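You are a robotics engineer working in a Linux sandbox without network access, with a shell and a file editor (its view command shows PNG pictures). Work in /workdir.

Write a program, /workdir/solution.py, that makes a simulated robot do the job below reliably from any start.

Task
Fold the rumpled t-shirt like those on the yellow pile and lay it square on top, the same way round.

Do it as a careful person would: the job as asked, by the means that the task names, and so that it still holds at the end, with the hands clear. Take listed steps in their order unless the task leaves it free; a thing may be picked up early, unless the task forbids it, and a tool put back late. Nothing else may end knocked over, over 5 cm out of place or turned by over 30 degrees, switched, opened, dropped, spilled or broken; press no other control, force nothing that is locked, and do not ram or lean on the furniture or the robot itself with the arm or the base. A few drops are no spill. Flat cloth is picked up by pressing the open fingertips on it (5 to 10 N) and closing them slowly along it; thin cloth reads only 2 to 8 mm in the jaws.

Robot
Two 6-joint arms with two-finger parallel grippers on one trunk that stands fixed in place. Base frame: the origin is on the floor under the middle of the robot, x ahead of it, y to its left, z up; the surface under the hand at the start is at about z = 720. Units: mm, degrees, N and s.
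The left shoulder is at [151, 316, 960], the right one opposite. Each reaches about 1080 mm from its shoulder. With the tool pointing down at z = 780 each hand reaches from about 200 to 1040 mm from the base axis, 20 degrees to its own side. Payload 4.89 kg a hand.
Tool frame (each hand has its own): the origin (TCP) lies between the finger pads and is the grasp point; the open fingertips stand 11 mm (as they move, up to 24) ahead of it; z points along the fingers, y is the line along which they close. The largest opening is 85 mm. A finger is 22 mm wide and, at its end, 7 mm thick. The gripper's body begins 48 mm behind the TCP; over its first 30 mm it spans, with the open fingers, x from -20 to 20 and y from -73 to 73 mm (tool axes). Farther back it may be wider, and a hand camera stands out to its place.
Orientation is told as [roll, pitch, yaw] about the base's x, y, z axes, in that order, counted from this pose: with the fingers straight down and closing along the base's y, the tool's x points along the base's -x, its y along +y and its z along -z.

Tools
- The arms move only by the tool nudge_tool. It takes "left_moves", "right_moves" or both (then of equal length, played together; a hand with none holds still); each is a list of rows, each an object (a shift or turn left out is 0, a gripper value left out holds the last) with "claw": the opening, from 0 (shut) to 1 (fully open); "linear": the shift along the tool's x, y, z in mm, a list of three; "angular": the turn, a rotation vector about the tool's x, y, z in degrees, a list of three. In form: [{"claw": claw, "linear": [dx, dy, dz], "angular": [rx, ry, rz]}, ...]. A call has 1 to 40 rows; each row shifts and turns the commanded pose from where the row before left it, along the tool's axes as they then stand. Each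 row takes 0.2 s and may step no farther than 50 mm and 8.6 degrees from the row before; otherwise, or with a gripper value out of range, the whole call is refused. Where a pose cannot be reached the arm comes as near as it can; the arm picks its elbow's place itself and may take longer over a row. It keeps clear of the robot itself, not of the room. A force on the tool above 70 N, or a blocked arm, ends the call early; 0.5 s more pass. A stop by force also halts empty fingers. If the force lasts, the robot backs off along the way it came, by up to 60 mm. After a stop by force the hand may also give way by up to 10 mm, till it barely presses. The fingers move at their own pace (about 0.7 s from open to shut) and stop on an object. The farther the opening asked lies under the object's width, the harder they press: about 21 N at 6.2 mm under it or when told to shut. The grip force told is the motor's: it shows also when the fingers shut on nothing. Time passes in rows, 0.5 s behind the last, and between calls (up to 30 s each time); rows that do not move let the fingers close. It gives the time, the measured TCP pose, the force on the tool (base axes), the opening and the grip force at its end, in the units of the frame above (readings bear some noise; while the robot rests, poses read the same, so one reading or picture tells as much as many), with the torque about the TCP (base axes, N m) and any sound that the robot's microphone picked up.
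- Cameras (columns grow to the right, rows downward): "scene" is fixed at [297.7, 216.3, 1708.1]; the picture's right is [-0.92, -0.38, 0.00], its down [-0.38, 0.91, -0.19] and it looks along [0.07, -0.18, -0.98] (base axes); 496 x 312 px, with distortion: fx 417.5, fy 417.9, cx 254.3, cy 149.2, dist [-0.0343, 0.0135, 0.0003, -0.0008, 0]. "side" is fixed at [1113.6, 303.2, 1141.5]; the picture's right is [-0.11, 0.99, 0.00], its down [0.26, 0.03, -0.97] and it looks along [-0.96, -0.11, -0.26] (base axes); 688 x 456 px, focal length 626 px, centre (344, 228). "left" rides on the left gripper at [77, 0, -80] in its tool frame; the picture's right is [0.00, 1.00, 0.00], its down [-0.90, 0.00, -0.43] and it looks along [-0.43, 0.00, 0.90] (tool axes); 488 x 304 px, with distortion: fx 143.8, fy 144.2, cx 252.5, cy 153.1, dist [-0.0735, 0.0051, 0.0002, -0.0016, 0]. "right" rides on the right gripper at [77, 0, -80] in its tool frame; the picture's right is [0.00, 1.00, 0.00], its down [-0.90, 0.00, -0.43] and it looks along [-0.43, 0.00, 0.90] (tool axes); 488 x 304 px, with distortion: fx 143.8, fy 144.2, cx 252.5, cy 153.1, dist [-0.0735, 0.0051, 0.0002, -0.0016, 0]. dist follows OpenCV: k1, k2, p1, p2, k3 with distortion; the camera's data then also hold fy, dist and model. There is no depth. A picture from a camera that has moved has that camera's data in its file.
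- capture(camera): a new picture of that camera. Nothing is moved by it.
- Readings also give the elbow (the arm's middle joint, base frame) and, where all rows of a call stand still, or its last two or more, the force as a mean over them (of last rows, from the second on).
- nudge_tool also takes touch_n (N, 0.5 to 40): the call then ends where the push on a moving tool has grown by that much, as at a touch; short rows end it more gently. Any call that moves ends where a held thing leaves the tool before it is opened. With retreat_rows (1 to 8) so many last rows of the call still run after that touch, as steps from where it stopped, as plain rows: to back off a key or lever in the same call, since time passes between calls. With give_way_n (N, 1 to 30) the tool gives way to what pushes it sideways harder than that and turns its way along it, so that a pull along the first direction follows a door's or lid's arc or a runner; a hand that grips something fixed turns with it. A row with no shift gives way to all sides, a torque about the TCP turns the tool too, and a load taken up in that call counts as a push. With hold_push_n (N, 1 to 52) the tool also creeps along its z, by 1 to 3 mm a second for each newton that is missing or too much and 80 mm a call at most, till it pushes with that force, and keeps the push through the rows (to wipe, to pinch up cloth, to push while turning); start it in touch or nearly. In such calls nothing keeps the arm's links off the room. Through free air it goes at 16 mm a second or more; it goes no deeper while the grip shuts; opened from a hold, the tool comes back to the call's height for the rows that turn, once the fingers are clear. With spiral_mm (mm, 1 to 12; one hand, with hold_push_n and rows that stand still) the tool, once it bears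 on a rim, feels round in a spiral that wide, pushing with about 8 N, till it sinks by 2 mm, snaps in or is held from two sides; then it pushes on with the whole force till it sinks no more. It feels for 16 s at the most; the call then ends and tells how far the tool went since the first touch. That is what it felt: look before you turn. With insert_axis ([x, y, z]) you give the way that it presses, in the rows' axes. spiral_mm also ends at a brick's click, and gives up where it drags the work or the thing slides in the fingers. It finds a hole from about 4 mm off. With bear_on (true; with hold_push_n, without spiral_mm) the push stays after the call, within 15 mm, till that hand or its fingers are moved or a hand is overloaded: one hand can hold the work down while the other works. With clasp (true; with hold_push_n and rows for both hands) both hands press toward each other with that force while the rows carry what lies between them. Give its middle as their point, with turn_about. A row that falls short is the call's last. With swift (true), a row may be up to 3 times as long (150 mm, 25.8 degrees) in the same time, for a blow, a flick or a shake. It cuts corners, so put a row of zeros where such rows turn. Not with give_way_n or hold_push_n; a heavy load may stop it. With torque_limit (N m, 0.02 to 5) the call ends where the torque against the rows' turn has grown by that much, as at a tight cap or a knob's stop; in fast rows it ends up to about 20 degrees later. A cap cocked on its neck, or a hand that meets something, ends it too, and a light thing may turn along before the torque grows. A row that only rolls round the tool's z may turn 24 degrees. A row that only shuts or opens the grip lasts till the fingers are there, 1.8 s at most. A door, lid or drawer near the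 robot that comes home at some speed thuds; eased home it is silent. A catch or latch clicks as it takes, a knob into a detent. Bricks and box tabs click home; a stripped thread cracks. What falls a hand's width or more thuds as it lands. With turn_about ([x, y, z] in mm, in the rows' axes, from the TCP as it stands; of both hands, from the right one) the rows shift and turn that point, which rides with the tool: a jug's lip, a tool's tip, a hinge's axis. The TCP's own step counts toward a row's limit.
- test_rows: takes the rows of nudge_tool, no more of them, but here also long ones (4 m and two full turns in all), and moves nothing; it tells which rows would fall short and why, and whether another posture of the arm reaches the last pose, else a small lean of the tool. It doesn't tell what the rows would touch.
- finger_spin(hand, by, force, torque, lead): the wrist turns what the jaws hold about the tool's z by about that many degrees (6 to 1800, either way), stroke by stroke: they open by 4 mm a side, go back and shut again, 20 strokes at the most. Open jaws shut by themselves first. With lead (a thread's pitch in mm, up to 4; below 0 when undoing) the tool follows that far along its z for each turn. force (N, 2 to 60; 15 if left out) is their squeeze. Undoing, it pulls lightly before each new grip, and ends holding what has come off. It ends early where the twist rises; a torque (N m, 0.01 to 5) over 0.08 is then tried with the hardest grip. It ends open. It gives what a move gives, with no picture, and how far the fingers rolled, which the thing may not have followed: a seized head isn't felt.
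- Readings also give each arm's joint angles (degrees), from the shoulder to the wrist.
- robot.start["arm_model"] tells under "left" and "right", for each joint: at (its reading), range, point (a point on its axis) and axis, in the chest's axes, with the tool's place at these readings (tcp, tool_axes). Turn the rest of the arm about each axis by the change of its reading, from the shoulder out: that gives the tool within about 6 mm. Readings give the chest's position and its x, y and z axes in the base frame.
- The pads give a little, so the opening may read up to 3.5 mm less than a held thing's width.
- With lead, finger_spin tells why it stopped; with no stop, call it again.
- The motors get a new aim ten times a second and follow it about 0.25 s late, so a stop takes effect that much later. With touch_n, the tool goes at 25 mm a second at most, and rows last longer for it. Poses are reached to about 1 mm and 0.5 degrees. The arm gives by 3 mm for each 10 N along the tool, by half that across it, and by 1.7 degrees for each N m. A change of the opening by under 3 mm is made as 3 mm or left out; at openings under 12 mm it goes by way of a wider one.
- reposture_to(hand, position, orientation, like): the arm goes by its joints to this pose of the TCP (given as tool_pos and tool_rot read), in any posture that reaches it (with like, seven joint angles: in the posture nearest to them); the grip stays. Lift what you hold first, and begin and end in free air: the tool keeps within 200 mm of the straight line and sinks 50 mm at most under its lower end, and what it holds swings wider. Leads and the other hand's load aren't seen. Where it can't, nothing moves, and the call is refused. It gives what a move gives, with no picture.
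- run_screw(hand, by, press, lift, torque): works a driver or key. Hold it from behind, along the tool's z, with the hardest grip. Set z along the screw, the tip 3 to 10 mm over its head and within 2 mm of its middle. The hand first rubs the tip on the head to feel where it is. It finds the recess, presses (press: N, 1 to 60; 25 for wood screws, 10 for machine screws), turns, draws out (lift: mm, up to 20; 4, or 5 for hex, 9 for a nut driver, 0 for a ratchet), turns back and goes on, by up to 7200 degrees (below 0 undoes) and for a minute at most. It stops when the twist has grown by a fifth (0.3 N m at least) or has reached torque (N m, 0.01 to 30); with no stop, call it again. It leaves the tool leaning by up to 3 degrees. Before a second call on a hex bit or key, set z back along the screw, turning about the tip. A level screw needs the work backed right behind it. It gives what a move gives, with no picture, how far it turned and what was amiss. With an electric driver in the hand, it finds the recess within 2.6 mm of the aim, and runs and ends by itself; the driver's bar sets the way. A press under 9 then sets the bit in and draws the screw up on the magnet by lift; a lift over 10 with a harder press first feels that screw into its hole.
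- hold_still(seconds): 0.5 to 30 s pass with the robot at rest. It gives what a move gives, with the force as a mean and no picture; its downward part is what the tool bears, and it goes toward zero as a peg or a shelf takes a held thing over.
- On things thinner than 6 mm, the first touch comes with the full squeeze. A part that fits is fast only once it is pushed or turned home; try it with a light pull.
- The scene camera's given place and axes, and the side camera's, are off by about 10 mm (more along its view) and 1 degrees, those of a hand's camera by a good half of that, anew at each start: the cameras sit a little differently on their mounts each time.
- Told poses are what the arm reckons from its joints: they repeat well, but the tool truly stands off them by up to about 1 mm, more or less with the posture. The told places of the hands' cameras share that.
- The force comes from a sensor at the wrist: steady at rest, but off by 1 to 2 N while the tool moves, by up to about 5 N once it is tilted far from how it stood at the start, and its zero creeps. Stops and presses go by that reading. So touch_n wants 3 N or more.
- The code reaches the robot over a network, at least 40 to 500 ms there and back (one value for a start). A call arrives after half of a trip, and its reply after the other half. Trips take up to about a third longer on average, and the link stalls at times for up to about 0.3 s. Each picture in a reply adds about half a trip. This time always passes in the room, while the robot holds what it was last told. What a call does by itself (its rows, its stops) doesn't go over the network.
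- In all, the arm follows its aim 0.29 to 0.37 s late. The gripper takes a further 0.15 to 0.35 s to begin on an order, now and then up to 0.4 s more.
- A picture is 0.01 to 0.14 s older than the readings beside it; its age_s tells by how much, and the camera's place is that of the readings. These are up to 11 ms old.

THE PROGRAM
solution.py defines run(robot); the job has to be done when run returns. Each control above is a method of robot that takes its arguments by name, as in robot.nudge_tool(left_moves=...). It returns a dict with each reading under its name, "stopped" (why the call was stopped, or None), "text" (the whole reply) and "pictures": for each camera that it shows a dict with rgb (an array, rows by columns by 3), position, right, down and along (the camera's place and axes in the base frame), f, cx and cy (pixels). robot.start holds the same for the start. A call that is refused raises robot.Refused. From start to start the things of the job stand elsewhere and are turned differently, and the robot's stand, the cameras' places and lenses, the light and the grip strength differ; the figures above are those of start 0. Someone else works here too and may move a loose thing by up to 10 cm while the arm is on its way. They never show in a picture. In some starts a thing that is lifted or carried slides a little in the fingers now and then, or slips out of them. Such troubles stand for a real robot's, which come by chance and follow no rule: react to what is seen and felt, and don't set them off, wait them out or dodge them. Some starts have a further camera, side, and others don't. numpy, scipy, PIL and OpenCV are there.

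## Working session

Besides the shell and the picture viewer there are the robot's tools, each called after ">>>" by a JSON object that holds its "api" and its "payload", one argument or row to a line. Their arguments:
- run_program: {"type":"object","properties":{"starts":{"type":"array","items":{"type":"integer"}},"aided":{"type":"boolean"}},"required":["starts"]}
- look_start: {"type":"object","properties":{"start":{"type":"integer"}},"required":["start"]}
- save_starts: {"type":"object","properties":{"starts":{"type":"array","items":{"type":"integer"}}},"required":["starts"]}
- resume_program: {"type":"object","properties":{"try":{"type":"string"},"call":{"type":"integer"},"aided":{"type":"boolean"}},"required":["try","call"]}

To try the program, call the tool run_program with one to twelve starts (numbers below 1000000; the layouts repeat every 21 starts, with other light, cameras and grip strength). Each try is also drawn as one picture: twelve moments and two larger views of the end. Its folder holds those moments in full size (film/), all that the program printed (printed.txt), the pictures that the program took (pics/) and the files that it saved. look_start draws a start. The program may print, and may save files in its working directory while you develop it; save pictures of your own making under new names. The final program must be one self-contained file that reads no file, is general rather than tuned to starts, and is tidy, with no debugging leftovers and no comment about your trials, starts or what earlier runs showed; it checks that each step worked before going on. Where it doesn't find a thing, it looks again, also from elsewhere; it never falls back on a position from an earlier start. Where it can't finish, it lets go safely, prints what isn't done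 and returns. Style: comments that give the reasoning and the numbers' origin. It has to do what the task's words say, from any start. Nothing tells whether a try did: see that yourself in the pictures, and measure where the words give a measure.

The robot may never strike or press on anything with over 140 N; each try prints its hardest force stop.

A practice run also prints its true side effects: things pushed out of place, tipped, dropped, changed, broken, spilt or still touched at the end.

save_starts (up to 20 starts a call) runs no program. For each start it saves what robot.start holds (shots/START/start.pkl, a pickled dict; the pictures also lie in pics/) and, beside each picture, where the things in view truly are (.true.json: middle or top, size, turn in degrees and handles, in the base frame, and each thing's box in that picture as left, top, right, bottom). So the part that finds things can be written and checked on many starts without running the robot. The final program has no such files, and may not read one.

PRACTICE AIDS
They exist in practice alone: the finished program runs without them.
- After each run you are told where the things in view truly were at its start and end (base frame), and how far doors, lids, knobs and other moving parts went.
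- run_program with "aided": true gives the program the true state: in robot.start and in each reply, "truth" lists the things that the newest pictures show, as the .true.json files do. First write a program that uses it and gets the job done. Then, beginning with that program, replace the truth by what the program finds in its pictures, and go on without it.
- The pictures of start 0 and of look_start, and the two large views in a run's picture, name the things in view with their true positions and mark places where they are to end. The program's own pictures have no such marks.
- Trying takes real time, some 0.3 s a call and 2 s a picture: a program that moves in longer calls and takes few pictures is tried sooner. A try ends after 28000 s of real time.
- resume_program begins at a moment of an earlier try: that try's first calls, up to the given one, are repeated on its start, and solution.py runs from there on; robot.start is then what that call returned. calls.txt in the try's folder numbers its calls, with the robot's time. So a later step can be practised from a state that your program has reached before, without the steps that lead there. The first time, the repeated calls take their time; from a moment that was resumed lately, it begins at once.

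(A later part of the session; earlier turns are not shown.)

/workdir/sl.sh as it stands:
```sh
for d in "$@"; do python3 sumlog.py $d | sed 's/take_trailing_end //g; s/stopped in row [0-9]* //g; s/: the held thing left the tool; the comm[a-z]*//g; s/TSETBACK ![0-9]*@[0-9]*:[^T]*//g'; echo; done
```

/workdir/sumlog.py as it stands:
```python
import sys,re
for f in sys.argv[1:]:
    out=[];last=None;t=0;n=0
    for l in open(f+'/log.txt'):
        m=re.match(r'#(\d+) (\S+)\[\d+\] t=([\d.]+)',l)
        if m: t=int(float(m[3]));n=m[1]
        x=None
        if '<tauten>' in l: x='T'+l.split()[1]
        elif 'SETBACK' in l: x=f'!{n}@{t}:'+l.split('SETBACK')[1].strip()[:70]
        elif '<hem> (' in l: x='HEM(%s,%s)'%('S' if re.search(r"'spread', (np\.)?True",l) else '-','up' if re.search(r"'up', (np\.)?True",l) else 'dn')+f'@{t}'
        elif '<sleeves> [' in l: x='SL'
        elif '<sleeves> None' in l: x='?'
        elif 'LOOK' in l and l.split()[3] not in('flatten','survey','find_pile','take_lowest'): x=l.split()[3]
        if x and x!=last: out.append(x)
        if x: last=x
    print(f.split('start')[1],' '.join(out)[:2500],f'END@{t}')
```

```bash
cd /workdir; sed -n 331,640p src/d_job.py; cat dev/var.py dev/wrap.py
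```

```text
    def relay(self, shirt, held_by, grips, length, outline, directions, extra_width, limit):
        """Lift the shirt by two points and lay it down anew, in the first of the ways that the arms can do.

        A direction is the way the hands go in laying, and whether that turns the shirt over.
        """
        middle, span = (grips[0] + grips[1]) / 2, np.linalg.norm(grips[0] - grips[1])
        normal = leftward(unit(grips[0] - grips[1]))
        hold = Frame(middle, bearing(normal * np.sign((middle - shirt.middle) @ normal)))
        for angle, over in directions:
            # Half a turn would cross the arms.
            if abs(wrap(angle + 180 * over - hold.angle)) > 140:
                continue
            goal = self.place(outline, angle)
            turn = wrap(goal.angle + 180 * over - hold.angle)
            hang, top = goal.point(-length - 40, 0), length + 15
            stations = [(middle, PINCH_Z, 0, span)]
            stations += [(middle + (hang - middle) * way, TABLE_Z + top * rise, turn * turned, span - 6)
                         for way, rise, turned in ((0.3, 0.45, 0), (0.55, 0.75, 1 / 3), (0.8, 0.95, 2 / 3), (1, 1, 1))]
            stations += [(hang, TABLE_Z + top, turn, limit), (goal.origin, PINCH_Z, turn, limit)]
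            # Where the shirt hangs to one side, the nearer wrist has to lean away from the other arm.
            outward = toward(180 + wrap(goal.angle) / 2)
            choices = [leant(edge_strokes(hold, stations), outward, leans, (0, 0, 0.4, 0.8, 1, 1, 0))
                       for leans in ((0, 0), (25, 0), (0, 25), (45, 0), (0, 45))]
            if self.hands.assign(choices)[1] > SAFE_MARGIN:
                self.hands.move(part(self.take(choices, extra_width), 0, -2))
                self.hands.tauten(limit)
                return self.lay(goal, length, held_by)
        self.take_by_an_end(shirt)

    def lay_by_sleeves(self, shirt, sleeves, length):
        """Hanging from its sleeves the body falls open. Turning it over lets the collar flop on top."""
        body = bearing(shirt.middle - (sleeves[0] + sleeves[1]) / 2)
        angles = sorted((0, 180, 90, -90), key=lambda a: abs(wrap(a - body)) + 40 * (a % 180 != 0))
        self.relay(shirt, "sleeves", sleeves, length, SLEEVES_LAID * (length / SLEEVE_TO_HEM, 1),
                   [(angle, True) for angle in angles[:2]], 20, SLEEVE_SPAN + 10)

    def lay_by_hem(self, shirt, corners, face_up, extra_width):
        """Hanging from its hem the shirt spreads fully; it may need a quarter turn on the way.

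        The sleeves come to lie out when the shirt is turned over, so a quarter turn should end face up.
        """
        directions = [(0, face_up)] + [(angle, over) for over in (not face_up, face_up) for angle in (90, -90)]
        self.relay(shirt, "hem", corners, BODY_LENGTH - 15, HEM_LAID, directions, extra_width, BODY_WIDTH + 10)

    # ------------------------------------------------------------ folding

    def fold(self, grips, direction, distances):
        """Carry the pinched places over by their distances, on arcs low enough not to pull the rest along."""
        strokes = []
        for grip, distance in zip(grips, distances):
            stroke = [Way(at_height(grip, PINCH_Z), bearing(direction) - 90)]
            for phase in np.linspace(0, np.pi, 7)[1:]:
                xy = grip + direction * distance * (1 - np.cos(phase)) / 2
                z = TABLE_Z + 10 * phase / np.pi + 0.375 * distance * np.sin(phase)
                stroke.append(stroke[0]._replace(tip=at_height(xy, z)))
            strokes.append(stroke)
        self.hands.move(self.take([strokes]), step=35)
        self.hands.release(HANDS, BRUSH * direction)

    def fold_side(self, frame, side):
        """Fold one side in by its hem corner and its sleeve; the frame lies at the middle of the hem."""
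        shirt = self.look()
        line = self.pile.width / 2 - 4      # the last fold presses the sides out a little
        if side < 0:
            # The second fold runs parallel to where the first one really is.
            edge, crookedness = shirt.side_edge(frame, 1)
            if crookedness > 15 or abs(frame.local(edge.point(240, 0))[1] - line) > 22:
                raise Setback("the first side is not folded straight")
            frame = Frame(edge.point(0, -line), edge.angle)
        grips = [shirt.corner(frame, -1, side, 18, self.inset()), shirt.sleeve(frame, side, 17 + self.bite())]
        self.fold(grips, -side * frame.v, [2 * (side * frame.local(grip)[1] - line) for grip in grips])

    def fold_in_half(self, angle):
        """Bring the hem up to the collar."""
        shirt = self.look()
        strip = fit_box(shirt.points, Frame(shirt.middle, angle), CLOTH_Z)
        frame = strip.frame
        u, v = frame.local(shirt.hull).T
        # Folding and stacking widen the strip by about 12 mm.
        if (strip.length < BODY_LENGTH - 45 or abs(strip.width + 12 - self.pile.width) > 17
                or abs(v).max() > strip.width / 2 + 17):
            raise Setback("the sides are not folded to the pile's width")
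        grips = [shirt.corner(frame, -1, side, self.inset(), 24) for side in (1, -1)]
        # The collar's points stand 18 mm above the back of the neck.
        self.fold(grips, frame.u, [u.max() - 18 - strip.length / 2 - 2 * frame.local(grip)[0] for grip in grips])
        self.shirt_at = frame.point(strip.length / 4, 0)

    # ------------------------------------------------------------ onto the pile

    def sledge(self):
        """The pile's frame, turned so that its u points away from the side by which it is moved."""
        frame = self.pile.frame
        return Frame(frame.origin, frame.angle - 90 * round(self.home.angle / 90))

    def slide_pile(self, goal, behind, z, **options):
        """Set the open fingertips down so far behind the pile's middle, and steer it to a point.

        Like a sledge it follows an arc along its own axis; two fingers hold it on one of 200 mm radius.
        """
        hands, start = self.hands, self.sledge()
        h = "left" if self.home.origin[1] > 0 else "right"
        chord = goal - start.origin
        sharpest = np.degrees(np.linalg.norm(chord) / 200)
        turn = np.clip(wrap(2 * (bearing(chord) - start.angle)), -sharpest, sharpest)

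        def way(t, back=0, rise=0):
            middle = start.origin + t * chord - np.radians(turn) / 2 * t * (1 - t) * leftward(chord)
            frame = Frame(middle, start.angle + t * turn)
            # The lean keeps the hand's body off the pile, and lengthens the reach.
            return Way(at_height(frame.point(-behind - back, 0), z + rise), frame.angle, lean_to(frame.u, 30), 1.0)

        gap = 30 * (z < self.pile.top)
        hands.travel({h: way(0, gap + 30, 120), OTHER[h]: hands.parked(OTHER[h])})
        hands.move({h: [way(0, gap)]}, step=25)
        hands.move({h: [way(0)._replace(rows=4)] + [way(t) for t in np.linspace(0, 1, 9)[1:]]}, step=7, **options)
        hands.move({h: [way(1, 50, 130)]})
        self.pile.frame = Frame(goal, self.pile.frame.angle + turn)

    def reach_pile(self):
        """Find the pile as it lies now. If two hands cannot get over it side by side, draw it in and turn it."""
        self.check_pile()
        for _ in range(3):
            frame = self.pile.frame
            # 310 mm beyond the folded shirt's middle leaves room for a hand between the two.
            way = frame.origin[0] - self.shirt_at[0] - 310
            if frame.origin[0] < 700 or way < 35:
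                return
            self.home = self.home or frame
            heading = toward(self.sledge().angle + (np.clip(frame.angle, -45, 45) - frame.angle) / 2)
            # Pressed together, its shirts stick to the fingers and to each other better than to the table.
            self.slide_pile(frame.origin - heading * way / heading[0], 50, self.pile.top, hold_push_n=9)
            self.check_pile()

    def return_pile(self):
        """Push the pile back by its lowest shirt, which carries the rest and spares the top one."""
        pile = self.pile
        for pushes in range(4):
            points = self.pile_outline()
            pile.frame = fit_box(points, Frame(points.mean(0), pile.frame.angle), pile.top).frame
            rest = self.sledge().local(self.home.origin)
            if rest[0] < 20 or pushes == 3:
                break
            # Open fingertips are 13 mm shorter than shut ones, so these pass 4 mm over the table.
            self.slide_pile(self.home.origin, -self.sledge().local(points)[:, 0].min(), TABLE_Z - 2)
        if np.linalg.norm(rest) > 45 or abs(wrap(pile.frame.angle - self.home.angle)) > 27:
            raise Setback("the pile is not back in its place")
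        self.home = None

    def pile_outline(self, view=None):
        """The points of the pile and of whatever lies on it."""
        pile = self.pile
        points = cloth_near(view or self.view_over(pile.frame.origin, TABLE_Z + 360), pile.frame.origin, pile.top + 14)
        if points is None:
            raise Setback("the pile is not where it was")
        return points

    def stack(self, angle):
        """Lift the packet by its foot, hang it over the pile's collar edge and lower it face up."""
        pile = self.pile
        shirt = self.look(330, TABLE_Z + 14)
        packet = fit_box(shirt.points, Frame(shirt.middle, angle), TABLE_Z + 28)
        if max(abs(packet.length - pile.length), abs(packet.width - pile.width), packet.distance(shirt.hull).max()) > 21:
            raise Setback("the folded shirt is not square")
        # The pinch has to be deep enough to keep both halves, or the sides unroll as it hangs.
        bite = self.bite() + 12
        grips = [shirt.corner(packet.frame, -1, side, bite / 2 + 1, 22) for side in (1, -1)]
        middle, span = (grips[0] + grips[1]) / 2, np.linalg.norm(grips[0] - grips[1])
        hold = Frame(middle, packet.frame.angle + 180)
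        goal = Frame(pile.frame.origin, pile.frame.angle + 180)
        turn = wrap(pile.frame.angle - hold.angle)
        hanging = packet.length - bite + 22
        high = pile.top + hanging + 20
        stations = [(middle, PINCH_Z + 3, 0, span), (hold.point(-0.3 * hanging, 0), TABLE_Z + 0.6 * hanging, 0, span),
                    (hold.point(-0.7 * hanging, 0), high, 0, span), (goal.point(-pile.length / 2 - 25, 0), high, turn, span)]
        # The hands swing about the collar's edge, with 35 mm of slack at first so that it stays put.
        for slant in (97, 75, 55, 35, 15, 0):
            u, z = (hanging - 35 * min(1, slant / 55)) * toward(slant)
            stations.append((goal.point(u - packet.length / 2 - 17, 0), pile.top + z + 20, turn, span))
        # Close to the robot the wrists may have to lean away from it, the left one first.
        choices = []
        for leans in ((0, 0), (15, 0), (22, 15), (30, 30)):
            # Upright, the opened fingers brush the foot outward as they rise; leaning they would drag it.
            foot = stations[-1][0] + 22 * (1 - leans[0] / 30) * goal.u
            leaving = [(xy, pile.top + z, turn, span) for xy, z in ((foot, 42), (foot, 70), (pile.frame.origin, 130))]
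            strokes = edge_strokes(hold, stations + leaving)
            choices.append(leant(strokes, goal.u, leans, np.interp(range(len(strokes[0])), (4, 7), (0, 1))))
        tracks = self.take(choices, 12)
        self.hands.move(part(tracks, 0, 3), step=40)
        self.hands.move(part(tracks, 3, -3), step=25)
        self.hands.let_go(part(tracks, -3))

    def fault_on_pile(self):
        """What is wrong with the shirt on the pile, or None."""
        pile = self.pile
        view, height, agreement = self.views_of_print(pile.frame.origin)
        emblem, match = find_print(view, height, pile.frame, pile.frame.angle + np.arange(-16, 17, 2))
        along, across = pile.frame.local(emblem.origin)
        # How far the outline passes the pile's on each side; the ten outermost cells may be noise.
        local = np.sort(pile.frame.local(self.pile_outline(view)), 0)
        (foot, right), (collar, left) = (-local[10], local[-10]) - vec(pile.length, pile.width) / 2
        self.seen = (height - pile.top, agreement, match, along, across, wrap(emblem.angle - pile.frame.angle), collar, foot, left, right)
        if agreement > 0.6 and match > 0.7 and height < pile.top + 8:
            return MISSING
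        if agreement < 0.6 or match < 0.65 or height > pile.top + 48:
            return "the shirt does not lie smooth and face up on the pile"
        # The task allows 25 mm. The pile's length was measured without its collar's points. The print
        # belongs in the middle; an overhang on the side that it is not shifted to is cloth sticking out.
        sticking_out = max((overhang - side * across for side, overhang in ((1, left), (-1, right)) if overhang > 8), default=0)
        if (max(collar - 8, foot, left, right, left + right - 4, abs(along + 5), abs(across) + 4, sticking_out) > 23
                or abs(wrap(emblem.angle - pile.frame.angle)) > 14):
            return "the shirt does not lie square on the pile"
        return None

    def take_off_pile(self):
        """Pinch the shirt in the middle and lift it straight up, lest it drag the pile's top one along."""
        hands, pile = self.hands, self.pile
        middle = self.pile_outline().mean(0)
        # Pressed together, a folded shirt is under 14 mm thick.
        self.take([[[Way(at_height(middle, pile.top + 14), pile.frame.angle + turn)]] for turn in (90, 0)], 14)
        holder, = hands.held
        hands.move({holder: [hands.shifted(holder, z=440)]})

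    # ------------------------------------------------------------ the whole

    def recover(self):
        """After a setback keep the shirt in one hand if it is in the air, else let it go."""
        hands = self.hands
        raised = [h for h in hands.held if hands.has_cloth(h) and hands.at[h].tip[2] > TABLE_Z + 110]
        hands.held = set(sorted(raised, key=lambda h: self.clearance(hands.at[h].tip[:2]))[-1:])
        hands.send({h: [{"claw": 0.5}] for h in HANDS if h not in hands.held})
        with suppress(Setback):
            hands.back_off()
        hands.held = set(filter(hands.has_cloth, hands.held))

    def put_down(self):
        """Lower a shirt that hangs from one hand onto the free middle of the table."""
        hands = self.hands
        for holder in list(hands.held):
            lane = self.place(TRAILED, 90 * SIDE[holder], 30)
            self.shirt_at = lane.point(-220, 0)
            track = [hands.shifted(holder, z=max(0, 950 - hands.at[holder].tip[2]))]
            track += [Way(at_height(lane.point(u, 0), TABLE_Z + z), -45 * SIDE[holder])
                      for u, z in ((-280, DIAGONAL - 100), (-160, 50))]
            with suppress(Setback):
                hands.move({holder: track, OTHER[holder]: [hands.parked(OTHER[holder])]})
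                hands.release([holder])

    def attempt(self):
        """Spread, fold and stack the shirt; gives what is wrong with it then, or None."""
        try:
            if self.home:
                # Spreading needs the whole table, but first make sure that the shirt is not on the pile.
                self.put_down()
                self.look()
                self.return_pile()
            hem = self.flatten()
        except Lost:
            return self.fault_on_pile()
        for side in (1, -1):
            self.insist(self.fold_side, hem, side)
        self.insist(self.fold_in_half, hem.angle)
        self.reach_pile()
        self.insist(self.stack, hem.angle)
        return self.fault_on_pile()

    def work(self):
        """Gives what is left undone, or None."""
        fault, setbacks = "the shirt is not folded", 0
        while self.hands.state["t"] < TIME_LIMIT and setbacks < 15 and self.hands.bumps < 3:
            try:
                if not self.pile:
                    # Each further survey looks from elsewhere.
                    self.survey(520 + 90 * (setbacks % 3))
                fault = self.attempt()
                if not fault or fault == MISSING or self.hands.state["t"] > TIME_LIMIT - 450:
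                    break
                self.insist(self.take_off_pile)
            except Setback as trouble:
                repeated, fault, setbacks = fault == str(trouble), str(trouble), setbacks + 1
                self.recover()
                if repeated:
                    self.put_down()
        return fault

    def leave(self):
        """Empty the hands, put the pile back where it was, and draw the arms away."""
        self.put_down()
        for _ in range(3):
            try:
                if self.home:
                    self.return_pile()
                return self.hands.travel({h: self.hands.parked(h) for h in HANDS})
            except Setback:
                self.recover()


def run(robot):
    job = Job(robot)
    fault = job.work()
    job.leave()
    if job.home:
        print("Not done: the pile is not back in its place")
    print("Not done: " + fault if fault else "The shirt lies folded on the pile.")
DEV_LIMIT=950
SCAN=True
FRESH=None
REDO=()


# ======================= development wrapper =======================
import time as _time, pickle as _pickle, sys as _sys, traceback as _tb
_LOG=open('log.txt','a')
def log(*a): print(*a,file=_LOG,flush=True)
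def _stack():
    f=_sys._getframe(2); names=[]
    while f:
        n=f.f_code.co_name
        if f.f_code.co_filename==_stack.__code__.co_filename and n not in('run','_run','send','<listcomp>','<dictcomp>','capture','picture','<lambda>','call','traced','<module>'): names.append(n)
        f=f.f_back
    return names[::-1]
def _i(a): return str(np.round(a).astype(int).tolist()).replace(' ','')
class Spy:
    def __init__(s,r):
        s.r=r; s.start=r.start; s.Refused=r.Refused; s.n=0; s.t0=_time.time(); s.truth=r.start.get('truth') or []; s.o=r.start; s.job=None
    def shirt(s):
        for t in s.truth:
            if t['name']=='tour t-shirt': return t
    def nudge_tool(s,**k):
        o=s.r.nudge_tool(**k); s.n+=1; s.o=o
        n=max(len(k.get(h+'_moves',[])) for h in HANDS)
        log(f"#{s.n} {'.'.join(_stack()[-3:])}[{n}] t={o['t']} w={_time.time()-s.t0:.0f}",(o.get('stopped') or '')[:60],*[f"{h[0]}:{_i(o[h+'_tool_pos'])}{_i(o[h+'_tool_rot'])} o{o[h+'_opening']} F{_i(o[h+'_contact_force'])}" for h in HANDS if h+'_moves' in k])
        extra=[l[:200] for l in o['text'].split('\n') if not l.startswith(('stop','t:','left_','right_','chest','left joints','right joints','taken'))]
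        if extra: log('    !!',extra)
        return o
    def capture(s,camera,tag=None):
        o=s.r.capture(camera=camera); s.n+=1; s.truth=o.get('truth') or []
        st=[n for n in _stack() if n not in('view_over','look','views_of_print','insist')]; tag=tag or (st[-1] if st else 'end'); t=s.shirt()
        log(f'#{s.n} LOOK {camera} {tag}',_i(np.array(t['own_corners']+[t['neck']])) if t else '',t['lies_open'] if t else '',t['top_z'] if t else '')
        p=o['pictures'][camera]
        _pickle.dump(dict(p=remounted(balanced(p),s.job.mounts[camera]) if camera in HANDS else p,truth=s.truth,table=s.job.table and (s.job.table.angle,s.job.table.edges),pile=s.job.pile and (s.job.pile.frame.origin,s.job.pile.frame.angle,s.job.pile.length,s.job.pile.width,s.job.pile.top),mounts=s.job.mounts),open(f'look_{s.n:03d}_{tag}_{camera}.pkl','wb'))
        return o
def _trace(cls,name,fmt=None):
    f=getattr(cls,name)
    def traced(self,*a,**k):
        try: r=f(self,*a,**k)
        except Setback as e:
            log(f'  <{name}> SETBACK',e); raise
        if fmt: log(f'  <{name}>',fmt(self,r,*a))
        return r
    setattr(cls,name,traced)
_trace(Hands,'tauten',lambda s,r,*a:round(r))
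_trace(Hands,'pinch')
_trace(Hands,'move')
_trace(Hands,'assign',lambda s,r,*a:(round(r[1]) if r[0] else None,r[0] and {h:(_i(t[0].tip),round(t[0].yaw),_i(t[-1].tip)) for h,t in r[0].items()}))
_trace(Job,'survey',lambda s,r,*a:(round(s.table.angle,1),_i(s.table.edges),{h:np.round(m,1).tolist() for h,m in s.mounts.items()},'pile',_i(s.pile.frame.origin),round(s.pile.frame.angle,1),round(s.pile.length),round(s.pile.width),s.pile.top))
_trace(Job,'place',lambda s,r,*a:(_i(r.origin),round(r.angle)))
_trace(Outline,'hem',lambda s,r:r and (_i(r.origin),round(r.angle,1),'spread',s.is_spread(r),'up',s.is_face_up(r),'ink',s.print_area,'area',s.area))
_trace(Outline,'sleeves',lambda s,r:r and _i(r))
_trace(Outline,'hem_corners',lambda s,r:r and _i(r))
_trace(Outline,'side_edge',lambda s,r,f,*a:(np.round(f.local(np.array([r[0].point(30,0),r[0].point(400,0)]))[:,1]).tolist(),round(r[1])))
_trace(Job,'check_pile',lambda s,r:(_i(s.pile.frame.origin),round(s.pile.frame.angle,1),round(s.pile.length),round(s.pile.width),s.pile.top))
_trace(Job,'fault_on_pile',lambda s,r:(r,'h,agree,match,along,across,angle,collar,foot,left,right',np.round(s.seen,2).tolist()))
_trace(Outline,'axis',lambda s,r,h:round(r.angle-h.angle,1))
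_open=Job.open_further
def open_further(s,shirt,hem,in_place):
    log('  <open>',s.lays,int(shirt.area),bool(hem),bool(in_place)); return _open(s,shirt,hem,in_place)
Job.open_further=open_further
for _n in('slide_pile','return_pile','take_off_pile','fold_side','fold_in_half','stack','flatten','stretch_out','take'): _trace(Job,_n)
_fit=fit_box
def fit_box(points,frame,top):
    b=_fit(points,frame,top); l=b.frame.local(points); us=np.linspace(-b.length/2+25,b.length/2-45,4)
    log('  <box>',_i(b.frame.origin),round(b.frame.angle,1),round(b.length),round(b.width),'out',round(b.distance(points).max()),'widths',_i(np.nan_to_num(edge_profile(l,1,1,us)-edge_profile(l,1,-1,us))))
    return b
_HEAPS={374:0,443:1,391:2,361:3,527:4,449:5,413:6,353:7,467:8,375:9,363:10,399:11,394:12,400:13,370:14,423:15,397:16,373:17,421:18,478:19,479:20}
_run=run
def _piles(spy): log('PILE',[(_i(x['centre']),x['yaw']) for x in spy.truth if x['name'].startswith('folded')])
def run(robot):
    global TIME_LIMIT
    spy=Spy(robot); t=spy.shirt()
    layout=t and _HEAPS.get(int(round(t['centre'][0])))
    log('layout',layout); TIME_LIMIT=DEV_LIMIT
    init=Job.__init__
    def _init(self,r): init(self,r); spy.job=self
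    Job.__init__=_init
    fault=Job.fault_on_pile; redone=[]
    def _fault(self):
        r=fault(self); print(round(spy.o['t']),r,np.round(self.seen,2).tolist()); _piles(spy)
        if layout in REDO and not r and not redone: redone.append(1); return 'forced redo'
        if SCAN: scan(self,spy,self.pile.frame.origin,790)
        return r
    Job.fault_on_pile=_fault
    try:
        if FRESH and layout in (4,8): FRESH(Job(spy),spy)
        else: _run(spy)
    except Exception:
        log(_tb.format_exc()); print(_tb.format_exc()[-400:])
```

```bash
cd /workdir; ls -d runs/022_*; bash sl.sh runs/022_*; cat v.py; cat t_gate.py; cat t_trans.py
```

```text
runs/022_start168
runs/022_start171
runs/022_start172
runs/022_start173
runs/022_start176
runs/022_start177
runs/022_start182
runs/022_start184
runs/022_start193
runs/022_start197
runs/022_start214
runs/022_start218
168 T472 T540 HEM(-,dn)@114 T340 HEM(S,up)@152 T348 HEM(S,dn)@185 fold_side fold_in_half check_pile stack fault_on_pile scan END@311

171 T451 T515 T533 HEM(-,dn)@145 T347 HEM(S,up)@178 T349 HEM(S,dn)@210 fold_side fold_in_half check_pile stack fault_on_pile scan pile_outline !127@367:(right hand) T543 SL T524 HEM(-,dn)@444 T344 HEM(S,up)@477 T354 HEM(S,dn)@509 fold_side fold_in_half check_pile stack fault_on_pile scan END@625

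172 T480 T483 T536 ? T550 T327 T562 ? T514 T517 T538 ? T400 T535 T342 HEM(-,dn)@564 T495 HEM(-,up)@601 T352 HEM(-,dn)@634 T401 HEM(-,up)@669 T343 HEM(-,dn)@702 T452 HEM(-,up)@729 T344 HEM(-,dn)@761 T556 SL T427 HEM(-,up)@851 T354 HEM(-,dn)@882 T428 HEM(-,up)@917 T352 HEM(S,dn)@949 fold_side fold_in_half check_pile stack fault_on_pile pile_outline END@1141

173 T464 T543 SL T524 HEM(-,up)@147 T352 HEM(-,dn)@178 T402 HEM(-,up)@209 T347 HEM(-,dn)@240 T459 HEM(-,up)@273 T345 HEM(S,dn)@304 fold_side fold_in_half check_pile stack fault_on_pile scan END@425

176 T472 T443 T464 T443 T457 T564 SL T499 HEM(-,up)@289 T337 HEM(S,dn)@318 fold_side fold_in_half check_pile stack fault_on_pile pile_outline END@474

177 T415 T415 T472 T470 T521 T564 SL T443 HEM(-,up)@293 T351 HEM(-,dn)@320 T435 HEM(-,up)@352 T353 HEM(S,dn)@384 fold_side fold_in_half !146@424:the sides are not folded to the pile's width !152@434:out of reach !157@445:out of reach !162@457:out of reach !167@469:out of reach !172@481:out of reach !177@492:out of reach T468 T562 SL T524 HEM(-,up)@612 T342 HEM(S,dn)@644 fold_side fold_in_half check_pile stack fault_on_pile scan END@765

182 T442 T540 SL T451 HEM(-,up)@142 T348 HEM(-,up)@171 T350 HEM(S,up)@205 T351 HEM(S,dn)@242 fold_side fold_in_half !105@310:a pinch took no cloth fold_in_half check_pile stack fault_on_pile scan END@383

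184 T450 T528 ? T490 T484 T519 T533 ? T563 ? T563 SL T439 HEM(-,dn)@383 T346 HEM(-,dn)@415 T461 HEM(-,up)@447 T347 HEM(-,dn)@478 T469 HEM(-,up)@509 T349 HEM(S,dn)@534 fold_side fold_in_half check_pile stack !209@599:the folded shirt is not square T527 ? T559 SL T514 HEM(-,dn)@736 T342 HEM(S,up)@764 T353 HEM(S,dn)@796 fold_side fold_in_half check_pile stack fault_on_pile scan END@902

193 T427 T560 ? T527 HEM(-,dn)@168 T354 HEM(S,up)@199 T343 HEM(S,dn)@231 fold_side fold_in_half check_pile stack fault_on_pile pile_outline END@405

197 T480 T523 T494 T513 T530 T294 HEM(-,dn)@271 T521 HEM(-,up)@302 T346 HEM(S,dn)@334 fold_side fold_in_half check_pile stack fault_on_pile pile_outline !151@487:out of reach attempt fault_on_pile pile_outline END@554

214 T477 T448 T466 T480 T426 T395 T548 ? T561 T321 T553 SL T438 T307 T438 HEM(-,up)@566 T352 HEM(-,dn)@596 T524 HEM(-,up)@624 T353 HEM(-,dn)@650 T425 HEM(-,up)@681 T382 T446 T483 T506 T545 T316 HEM(-,up)@917 T322 HEM(-,up)@949 T330 !300@980:the shirt is not spread out END@987

218 T475 T539 SL T518 HEM(-,up)@153 T352 HEM(S,dn)@183 fold_side fold_in_half check_pile stack fault_on_pile pile_outline END@358

# usage: v.py out cols scale mode files...   mode: o (ortho) | raw | z (zoom on shirt) | p (zoom on pile)
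import sys,pickle,cv2,numpy as np
exec(''.join(open('/workdir/src/'+f).read() for f in('a_head.py','b_arm.py','c_eye.py')))
from mont import mont
out,cols,scale,mode=sys.argv[1],int(sys.argv[2]),float(sys.argv[3]),sys.argv[4]
ims=[];labs=[]
for f in sys.argv[5:]:
    d=pickle.load(open(f,'rb'));p=d['p']
    t=[x for x in d.get('truth') or [] if x['name']=='tour t-shirt']
    pts=np.array(t[0]['own_corners']+[t[0]['neck']]) if t else []
    if mode=='raw':
        im=p['rgb'][...,::-1].copy(); uv=project(p,pts) if len(pts) else []
    else:
        z=722;c=vec(560,20);r=(380,480);res=2
        if mode=='z': c=vec(*t[0]['centre'][:2]) if t else c; r=(290,290); res=1.5
        if mode=='p': c=d['pile'][0]; r=(190,190); res=1; z=790
        X,Y=np.meshgrid(np.arange(c[0]+r[0],c[0]-r[0],-res),np.arange(c[1]+r[1],c[1]-r[1],-res),indexing='ij')
        im=top_view(p,z,np.stack([X,Y],-1)).clip(0,255).astype(np.uint8)[...,::-1].copy()
        px=lambda q:((Y[0,0]-q[1])/res,(X[0,0]-q[0])/res)
        uv=[px(q) for q in pts]
        if mode=='p':
            P=Folded(Frame(*d['pile'][:2]),*d['pile'][2:]); cv2.polylines(im,[np.array([px(q) for q in P.corners()],np.int32)],True,(0,0,255),1)
    for q,n in zip(uv,'HHSSN'): cv2.putText(im,n,(int(q[0])-4,int(q[1])+4),0,0.4,(255,0,0),1)
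    ims.append(im);labs.append(f.replace('runs/','').replace('start','s').replace('.pkl','').replace('look_','').replace('_left','').replace('_right',''))
cv2.imwrite(out,mont(ims,cols,scale,labs))
import sys,pickle,glob,re,cv2,numpy as np
exec(''.join(open('/workdir/src/'+f).read() for f in('a_head.py','b_arm.py','c_eye.py','d_job.py')))
from mont import mont
def outline(f,z=CLOTH_Z):
    d=pickle.load(open(f,'rb')); j=Job.__new__(Job); j.table=Table.__new__(Table); j.table.angle,j.table.edges=d['table']; j.pile=Folded(Frame(*d['pile'][:2]),*d['pile'][2:])
    o=j.loose_cloth(d['p'],80*80,z); return d,(o[0] if o else None)
def crop(d,c,r,res,z):
    X,Y=np.meshgrid(np.arange(c[0]+r,c[0]-r,-res),np.arange(c[1]+r,c[1]-r,-res),indexing='ij')
    return top_view(d['p'],z,np.stack([X,Y],-1)).clip(0,255).astype(np.uint8)[...,::-1].copy()
if __name__=='__main__':
  ims=[];labs=[]
  for run in sys.argv[2:]:
    fs=sorted(glob.glob(run+'/look_*.pkl')); tags=[re.search(r'look_\d+_(.*)_(left|right|side|scene)',f)[1] for f in fs]
    res=re.findall(r"<fault_on_pile>.*(\[[^\[]*\])\)",open(run+'/log.txt').read())
    for i,f in enumerate(fs):
        if tags[i]=='fold_side' and tags[i-1]=='flatten':
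            j=i
            while j<len(fs) and tags[j]!='flatten': j+=1
            seq=list(zip(tags[i:j],fs[i:j])); st=[g for t,g in seq if t=='stack']; fa=[g for t,g in seq if t=='fault_on_pile']
            d,o=outline(fs[i-1]); hem=o.hem()
            if not hem: continue
            u,v=hem.local(o.points).T
            ar=[int((s*v>BODY_WIDTH/2+8).sum()*4) for s in(1,-1)]; us=np.arange(35,200,12.)
            w=np.median(edge_profile(hem.local(o.points),1,1,us)-edge_profile(hem.local(o.points),1,-1,us))
            r=res.pop(0) if fa and res else ''
            print(run[5:],fs[i-1][-20:-4],'area',int(o.area),'sleeves',ar,'reach',int(v.max()),int(-v.min()),'len',int(u.max()),'w',int(w),r)
            row=[crop(d,o.middle,290,2,722)]
            if st: d2,o2=outline(st[-1],TABLE_Z+14); row.append(crop(d2,o2.middle,174,1.2,745))
            else: row.append(row[0]*0)
            if fa: d3=pickle.load(open(fa[1] if len(fa)>1 else fa[0],'rb')); row.append(crop(d3,d3['pile'][0],174,1.2,790))
            else: row.append(row[0]*0)
            ims.append(np.hstack([cv2.resize(x,(290,290)) for x in row])); labs.append(run[5:].replace('start','s')+' %d %d'%tuple(ar))
  cv2.imwrite(sys.argv[1],mont(ims,3,0.74,labs))
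import sys,glob,re,pickle,collections
from t_gate import *
T=collections.defaultdict(list)
for run in sorted(sum((glob.glob(f'runs/{b}_*') for b in('016','019','021','022')),[])):
    log=open(run+'/log.txt').read()
    fs=[f for f in sorted(glob.glob(run+'/look_*flatten*.pkl'))]
    st=[]
    for f in fs:
        n=int(re.search(r'look_(\d+)',f)[1])
        try: d,o=outline(f)
        except Exception: continue
        hem=o and o.hem()
        if not hem: st.append((n,None)); continue
        t=[x for x in d['truth'] if x['name']=='tour t-shirt'][0]; c=np.array(t['own_corners']); l=hem.local(c[:,:2])
        u,v=hem.local(o.points).T
        up=l[0,1]>l[1,1]
        tips=[(int(abs(l[k,1])),int(c[k,2]-720)) for k in (2,3)]
        st.append((n,dict(up=up,seen=o.is_face_up(hem),kind='S' if u.max()<445 else 'A',ok=o.is_spread(hem),reach=(int(v.max()),int(-v.min())),area=int(o.area/1000),ang=round(hem.angle),tips=tips)))
    for (n0,a),(n1,b) in zip(st,st[1:]):
        if not a or not b or n1-n0<6 or n1-n0>14: continue
        seg=log[log.index(f'#{n0} LOOK'):log.index(f'#{n1} LOOK')]
        if 'lay_by_hem' not in seg: continue
        T[(a['kind']+('+' if a['ok'] else '-'),'up' if a['seen'] else 'dn','up' if b['seen'] else 'dn', 'agree' if (a['up']==b['up'])==(a['seen']==b['seen']) else 'MISREAD')].append((run.split('start')[1],n1,b['ok'],min(b['reach']),b['area']))
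for k in sorted(T): print(k,sum(x[2] for x in T[k]),'/',len(T[k]),' '.join(f"{x[0]}:{x[3]}/{x[4]}{'' if x[2] else '!'}" for x in T[k]),'\n')
```

```bash
cd /workdir; python3 v.py tmp/a.png 4 1.0 z runs/022_start218/look_*fold_in_half* runs/022_start218/look_*stack* runs/022_start184/look_*fold_in_half* runs/022_start184/look_*stack* runs/022_start182/look_*fold_in_half* ; grep -n -A14 "LOOK.*fold_in_half" runs/022_start218/log.txt | cut -c1-260 | head -40; python3 t_trans.py
```

```text
111:#79 LOOK right fold_in_half [[826,-17,741],[806,-98,734],[465,-100,737],[469,-158,749],[353,-118,724]] 0.51 749.0
112-  <box> [591,-99] 185.5 482 196 out 13 widths [181,197,195,187]
113-  <assign> (46, {'right': ('[817,-144,724]', 95, '[381,-186,730]'), 'left': ('[818,-10,724]', -85, '[355,-54,730]')})
114-#80 pinch.travel.move[13] t=237.7 w=1622  l:[817,-11,848][0,0,-85] o28.0 F[0,0,0] r:[817,-144,848][0,0,95] o27.6 F[1,0,0]
115-#81 take.pinch.move[3] t=239.9 w=1635  l:[818,-9,750][0,0,-85] o28.4 F[0,0,3] r:[818,-144,748][0,0,95] o27.6 F[1,0,2]
116-#82 fold.take.pinch[6] t=243.5 w=1683  l:[818,-10,750][0,0,-85] o2.4 F[-2,0,6] r:[818,-144,748][0,0,95] o2.4 F[-1,-1,6]
117-#83 fold_in_half.fold.move[22] t=249.6 w=1745  l:[355,-54,751][0,0,-85] o2.4 F[1,0,1] r:[382,-187,753][0,0,95] o2.4 F[2,0,4]
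118-#84 release.let_go.move[6] t=253.2 w=1779  l:[324,-56,824][0,0,-85] o24.4 F[0,0,0] r:[350,-189,822][0,0,95] o23.6 F[0,0,-1]
119-#85 view_over.travel.move[34] t=260.8 w=1794  l:[380,262,1084][0,0,0] o85.2 F[0,0,-1] r:[887,-128,976][4,19,-148] o85.2 F[0,0,0]
120-#86 LOOK right check_pile [[340,-64,730],[377,-137,737],[472,-98,735],[472,-165,734],[363,-117,724]] 0.25 780.0
121-  <box> [994,-93] 104.1 233 213 out 3 widths [193,208,213,215]
122-  <check_pile> ('[994,-93]', np.float64(104.1), 233, 213, np.float64(774.0))
123-#87 slide_pile.travel.move[21] t=266.2 w=1801  l:[380,262,1084][0,0,0] o85.2 F[0,0,-1] r:[905,-115,916][0,-30,14] o85.2 F[0,1,1]
124-#88 reach_pile.slide_pile.move[5] t=268.0 w=1803  r:[933,-107,796][0,-30,14] o85.2 F[-2,1,3]
125-#89 reach_pile.slide_pile.move[40] t=276.8 w=1829  r:[766,-12,790][0,-31,-39] o85.6 F[10,-11,28]
('A+', 'dn', 'dn', 'agree') 4 / 4 87:209/167 87:205/164 87:202/165 125:213/173 

('A+', 'up', 'dn', 'agree') 23 / 24 84:255/176 87:208/169 89:260/181 97:250/175 98:246/171 105:235/174 108:245/175 117:199/168 122:244/172 124:261/177 106:251/178 109:244/172 111:216/167 112:256/179 113:216/170 115:217/170 118:261/179 134:223/162! 168:215/171 171:247/173 171:246/173 182:214/167 184:228/170 193:219/169 

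('A+', 'up', 'up', 'agree') 3 / 3 87:218/170 113:208/165 115:226/175 

('A-', 'dn', 'dn', 'agree') 2 / 17 100:198/162! 100:201/160! 100:205/157! 100:195/154! 100:198/155! 85:225/170 111:197/164 130:171/137! 130:174/140! 130:176/138! 130:175/137! 130:176/138! 130:174/137! 130:174/132! 130:176/129! 130:176/127! 184:191/158! 

('A-', 'up', 'dn', 'agree') 1 / 2 130:172/132! 151:207/166 

('A-', 'up', 'up', 'agree') 3 / 6 109:248/172 130:174/129! 134:209/164 151:200/162! 182:215/166 214:168/150! 

('S-', 'dn', 'dn', 'MISREAD') 1 / 1 125:229/168 

('S-', 'dn', 'up', 'agree') 18 / 18 84:217/172 89:253/174 97:236/168 98:246/169 105:232/171 108:253/173 117:223/170 122:236/168 124:252/173 106:211/170 111:247/168 112:227/173 118:242/169 168:241/171 171:210/169 171:252/172 184:233/169 193:230/167 

('S-', 'up', 'dn', 'agree') 18 / 31 100:188/160! 104:213/166 85:201/159! 86:256/172 91:223/168 93:252/176 110:242/174 121:212/166 106:213/166 107:236/171 109:205/153! 118:235/172 151:240/167 172:183/161! 172:181/166! 172:179/167! 172:173/161! 172:201/168 173:174/160! 173:194/164! 173:209/167 176:223/173 177:191/161! 177:218/167 177:210/164 184:194/157! 184:239/171 197:239/170 214:206/154! 214:198/162! 218:234/169 

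('S-', 'up', 'up', 'MISREAD') 2 / 4 87:229/169 109:212/156! 115:214/165 182:210/162! 
```

View /workdir/tmp/a.png

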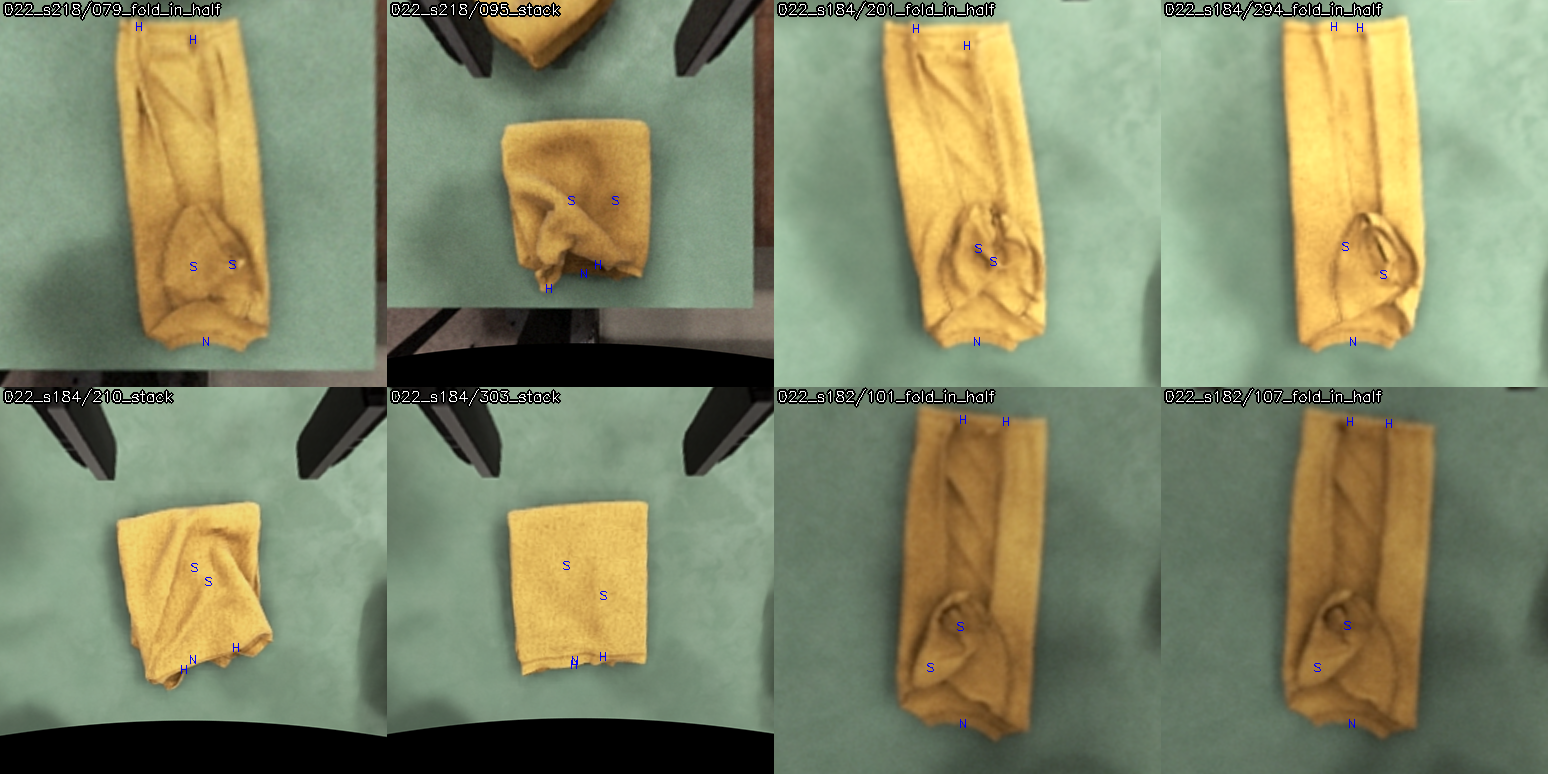

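```bash
cd /workdir; ls runs/022_start218/look_* | xargs -n1 basename | tr '\n' ' '; echo; ls runs/022_start184/look_* | xargs -n1 basename | tr '\n' ' ';  python3 v.py tmp/a.png 4 1.0 z runs/022_start218/look_0{5,6,7}*flatten* runs/022_start218/look_*fold_side* runs/022_start218/look_*fold_in_half*  runs/022_start184/look_1[78]*flatten* runs/022_start184/look_1*fold_side* runs/022_start184/look_201*fold_in_half* 2>&1 | tail -3; sed -n 88,112p runs/022_start218/log.txt | cut -c1-240
```

```text
look_002_survey_left.pkl look_003_survey_right.pkl look_005_survey_left.pkl look_006_survey_right.pkl look_008_survey_left.pkl look_009_survey_right.pkl look_011_survey_left.pkl look_012_survey_right.pkl look_014_find_pile_left.pkl look_016_find_pile_right.pkl look_018_flatten_right.pkl look_023_take_trailing_end_left.pkl look_033_take_trailing_end_right.pkl look_043_flatten_right.pkl look_053_flatten_right.pkl look_063_flatten_right.pkl look_065_fold_side_right.pkl look_072_fold_side_right.pkl look_079_fold_in_half_right.pkl look_086_check_pile_right.pkl look_093_check_pile_right.pkl look_095_stack_right.pkl look_103_fault_on_pile_left.pkl look_105_fault_on_pile_right.pkl look_107_pile_outline_right.pkl look_114_pile_outline_right.pkl 
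look_002_survey_left.pkl look_003_survey_right.pkl look_005_survey_left.pkl look_006_survey_right.pkl look_008_survey_left.pkl look_009_survey_right.pkl look_011_survey_left.pkl look_012_survey_right.pkl look_014_find_pile_right.pkl look_016_find_pile_right.pkl look_018_flatten_left.pkl look_023_take_trailing_end_right.pkl look_033_take_trailing_end_left.pkl look_043_flatten_right.pkl look_045_flatten_right.pkl look_050_take_trailing_end_right.pkl look_060_take_trailing_end_left.pkl look_070_take_trailing_end_right.pkl look_080_take_trailing_end_left.pkl look_090_flatten_right.pkl look_092_flatten_right.pkl look_097_take_trailing_end_left.pkl look_107_flatten_right.pkl look_109_flatten_right.pkl look_114_take_trailing_end_left.pkl look_123_flatten_right.pkl look_125_flatten_right.pkl look_135_flatten_right.pkl look_145_flatten_left.pkl look_155_flatten_right.pkl look_165_flatten_left.pkl look_175_flatten_right.pkl look_185_flatten_left.pkl look_187_fold_side_left.pkl look_194_fold_side_left.pkl look_201_fold_in_half_left.pkl look_208_check_pile_right.pkl look_210_stack_right.pkl look_214_flatten_right.pkl look_219_take_trailing_end_right.pkl look_229_flatten_right.pkl look_231_flatten_right.pkl look_236_take_trailing_end_left.pkl look_246_flatten_right.pkl look_256_flatten_right.pkl look_258_flatten_right.pkl look_268_flatten_right.pkl look_278_flatten_left.pkl look_280_fold_side_left.pkl look_287_fold_side_left.pkl look_294_fold_in_half_left.pkl look_301_check_pile_right.pkl look_303_stack_right.pkl look_311_fault_on_pile_right.pkl look_313_fault_on_pile_right.pkl look_315_scan_right.pkl look_317_scan_right.pkl look_319_scan_right.pkl     d=pickle.load(open(f,'rb'));p=d['p']
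                  ~~~~^^^^^^^^
FileNotFoundError: [Errno 2] No such file or directory: 'runs/022_start218/look_07*flatten*'
#61 release.let_go.move[6] t=180.0 w=1249  l:[827,110,820][0,0,-90] o24.4 F[0,0,-1] r:[827,-231,819][0,0,90] o23.6 F[0,0,-1]
#62 view_over.travel.move[15] t=183.8 w=1253  l:[380,260,1084][0,0,0] o85.2 F[0,-1,0] r:[637,-59,1138][0,10,0] o84.8 F[1,0,-1]
#63 LOOK right flatten [[815,105,731],[813,-231,729],[470,-304,736],[420,149,734],[346,-89,724]] 0.92 753.0
  <hem> ('[825,-70]', np.float64(180.6), 'spread', True, 'up', False, 'ink', np.float64(0.0), 'area', 169276.0)
  <axis> 1.2
#64 view_over.travel.move[1] t=185.5 w=1256  l:[380,261,1085][0,0,0] o85.2 F[0,0,-1] r:[654,-77,1137][0,10,0] o84.8 F[1,1,-1]
#65 LOOK right fold_side [[815,105,731],[813,-231,729],[470,-304,736],[420,149,734],[346,-89,724]] 0.92 753.0
  <assign> (72, {'right': ('[803,-227,724]', 2, '[800,-120,730]'), 'left': ('[463,-289,724]', 2, '[457,-79,730]')})
#66 pinch.travel.move[14] t=189.6 w=1260  l:[464,-289,850][0,0,2] o28.4 F[0,0,-1] r:[805,-227,848][0,0,2] o28.0 F[0,0,0]
#67 take.pinch.move[3] t=191.0 w=1266  l:[464,-289,748][0,0,2] o28.4 F[-1,0,0] r:[803,-226,748][0,0,2] o28.0 F[0,0,0]
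#68 fold.take.pinch[6] t=198.2 w=1341  l:[465,-290,747][0,0,2] o6.0 F[0,0,7] r:[804,-226,746][0,0,2] o2.4 F[0,2,7]
#69 fold_side.fold.move[12] t=201.3 w=1372  l:[456,-79,752][0,0,2] o2.8 F[0,0,2] r:[800,-120,750][0,0,2] o2.4 F[0,0,1]
#70 release.let_go.move[6] t=203.7 w=1395  l:[456,-48,822][0,0,2] o23.6 F[0,1,-1] r:[799,-90,823][0,0,2] o24.4 F[0,0,0]
#71 view_over.travel.move[11] t=206.8 w=1399  l:[379,260,1085][0,0,0] o85.2 F[1,0,0] r:[653,-76,1139][0,10,0] o84.8 F[1,0,0]
#72 LOOK right fold_side [[820,95,730],[806,-90,734],[464,-71,741],[438,157,737],[350,-96,724]] 0.72 749.0
  <side_edge> ([96.0, 107.0], 7)
  <assign> (69, {'left': ('[810,77,724]', 3, '[815,0,730]'), 'right': ('[450,143,724]', 3, '[466,-108,730]')})
#73 pinch.travel.move[22] t=212.5 w=1409  l:[809,78,845][0,0,3] o28.0 F[0,1,0] r:[450,144,849][0,0,3] o28.0 F[0,0,0]
#74 take.pinch.move[3] t=214.0 w=1417  l:[810,77,748][0,0,4] o28.0 F[0,0,0] r:[450,142,748][0,0,4] o28.0 F[0,0,0]
#75 fold.take.pinch[6] t=222.0 w=1501  l:[811,77,746][0,0,4] o2.8 F[1,-1,6] r:[451,143,747][0,0,4] o5.2 F[-1,-1,8]
#76 fold_side.fold.move[12] t=225.2 w=1561  l:[815,1,751][0,0,4] o2.8 F[-1,0,3] r:[466,-108,753][0,0,4] o2.8 F[1,1,5]
#77 release.let_go.move[6] t=228.8 w=1609  l:[816,-30,822][0,0,4] o24.0 F[0,-1,-1] r:[467,-139,822][0,0,3] o23.6 F[0,0,-1]
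#78 view_over.travel.move[16] t=232.9 w=1614  l:[383,264,1086][0,0,0] o85.2 F[0,0,0] r:[659,-9,1138][0,10,0] o85.2 F[1,0,0]
#79 LOOK right fold_in_half [[826,-17,741],[806,-98,734],[465,-100,737],[469,-158,749],[353,-118,724]] 0.51 749.0
  <box> [591,-99] 185.5 482 196 out 13 widths [181,197,195,187]
```

```bash
cd /workdir; python3 v.py tmp/a.png 4 1.0 z runs/022_start218/look_0{53,65,72,79}_*  runs/022_start184/look_{175,187,194,201}_* runs/022_start184/look_{268,280,287,294}_*
```

```text
(no output)
```

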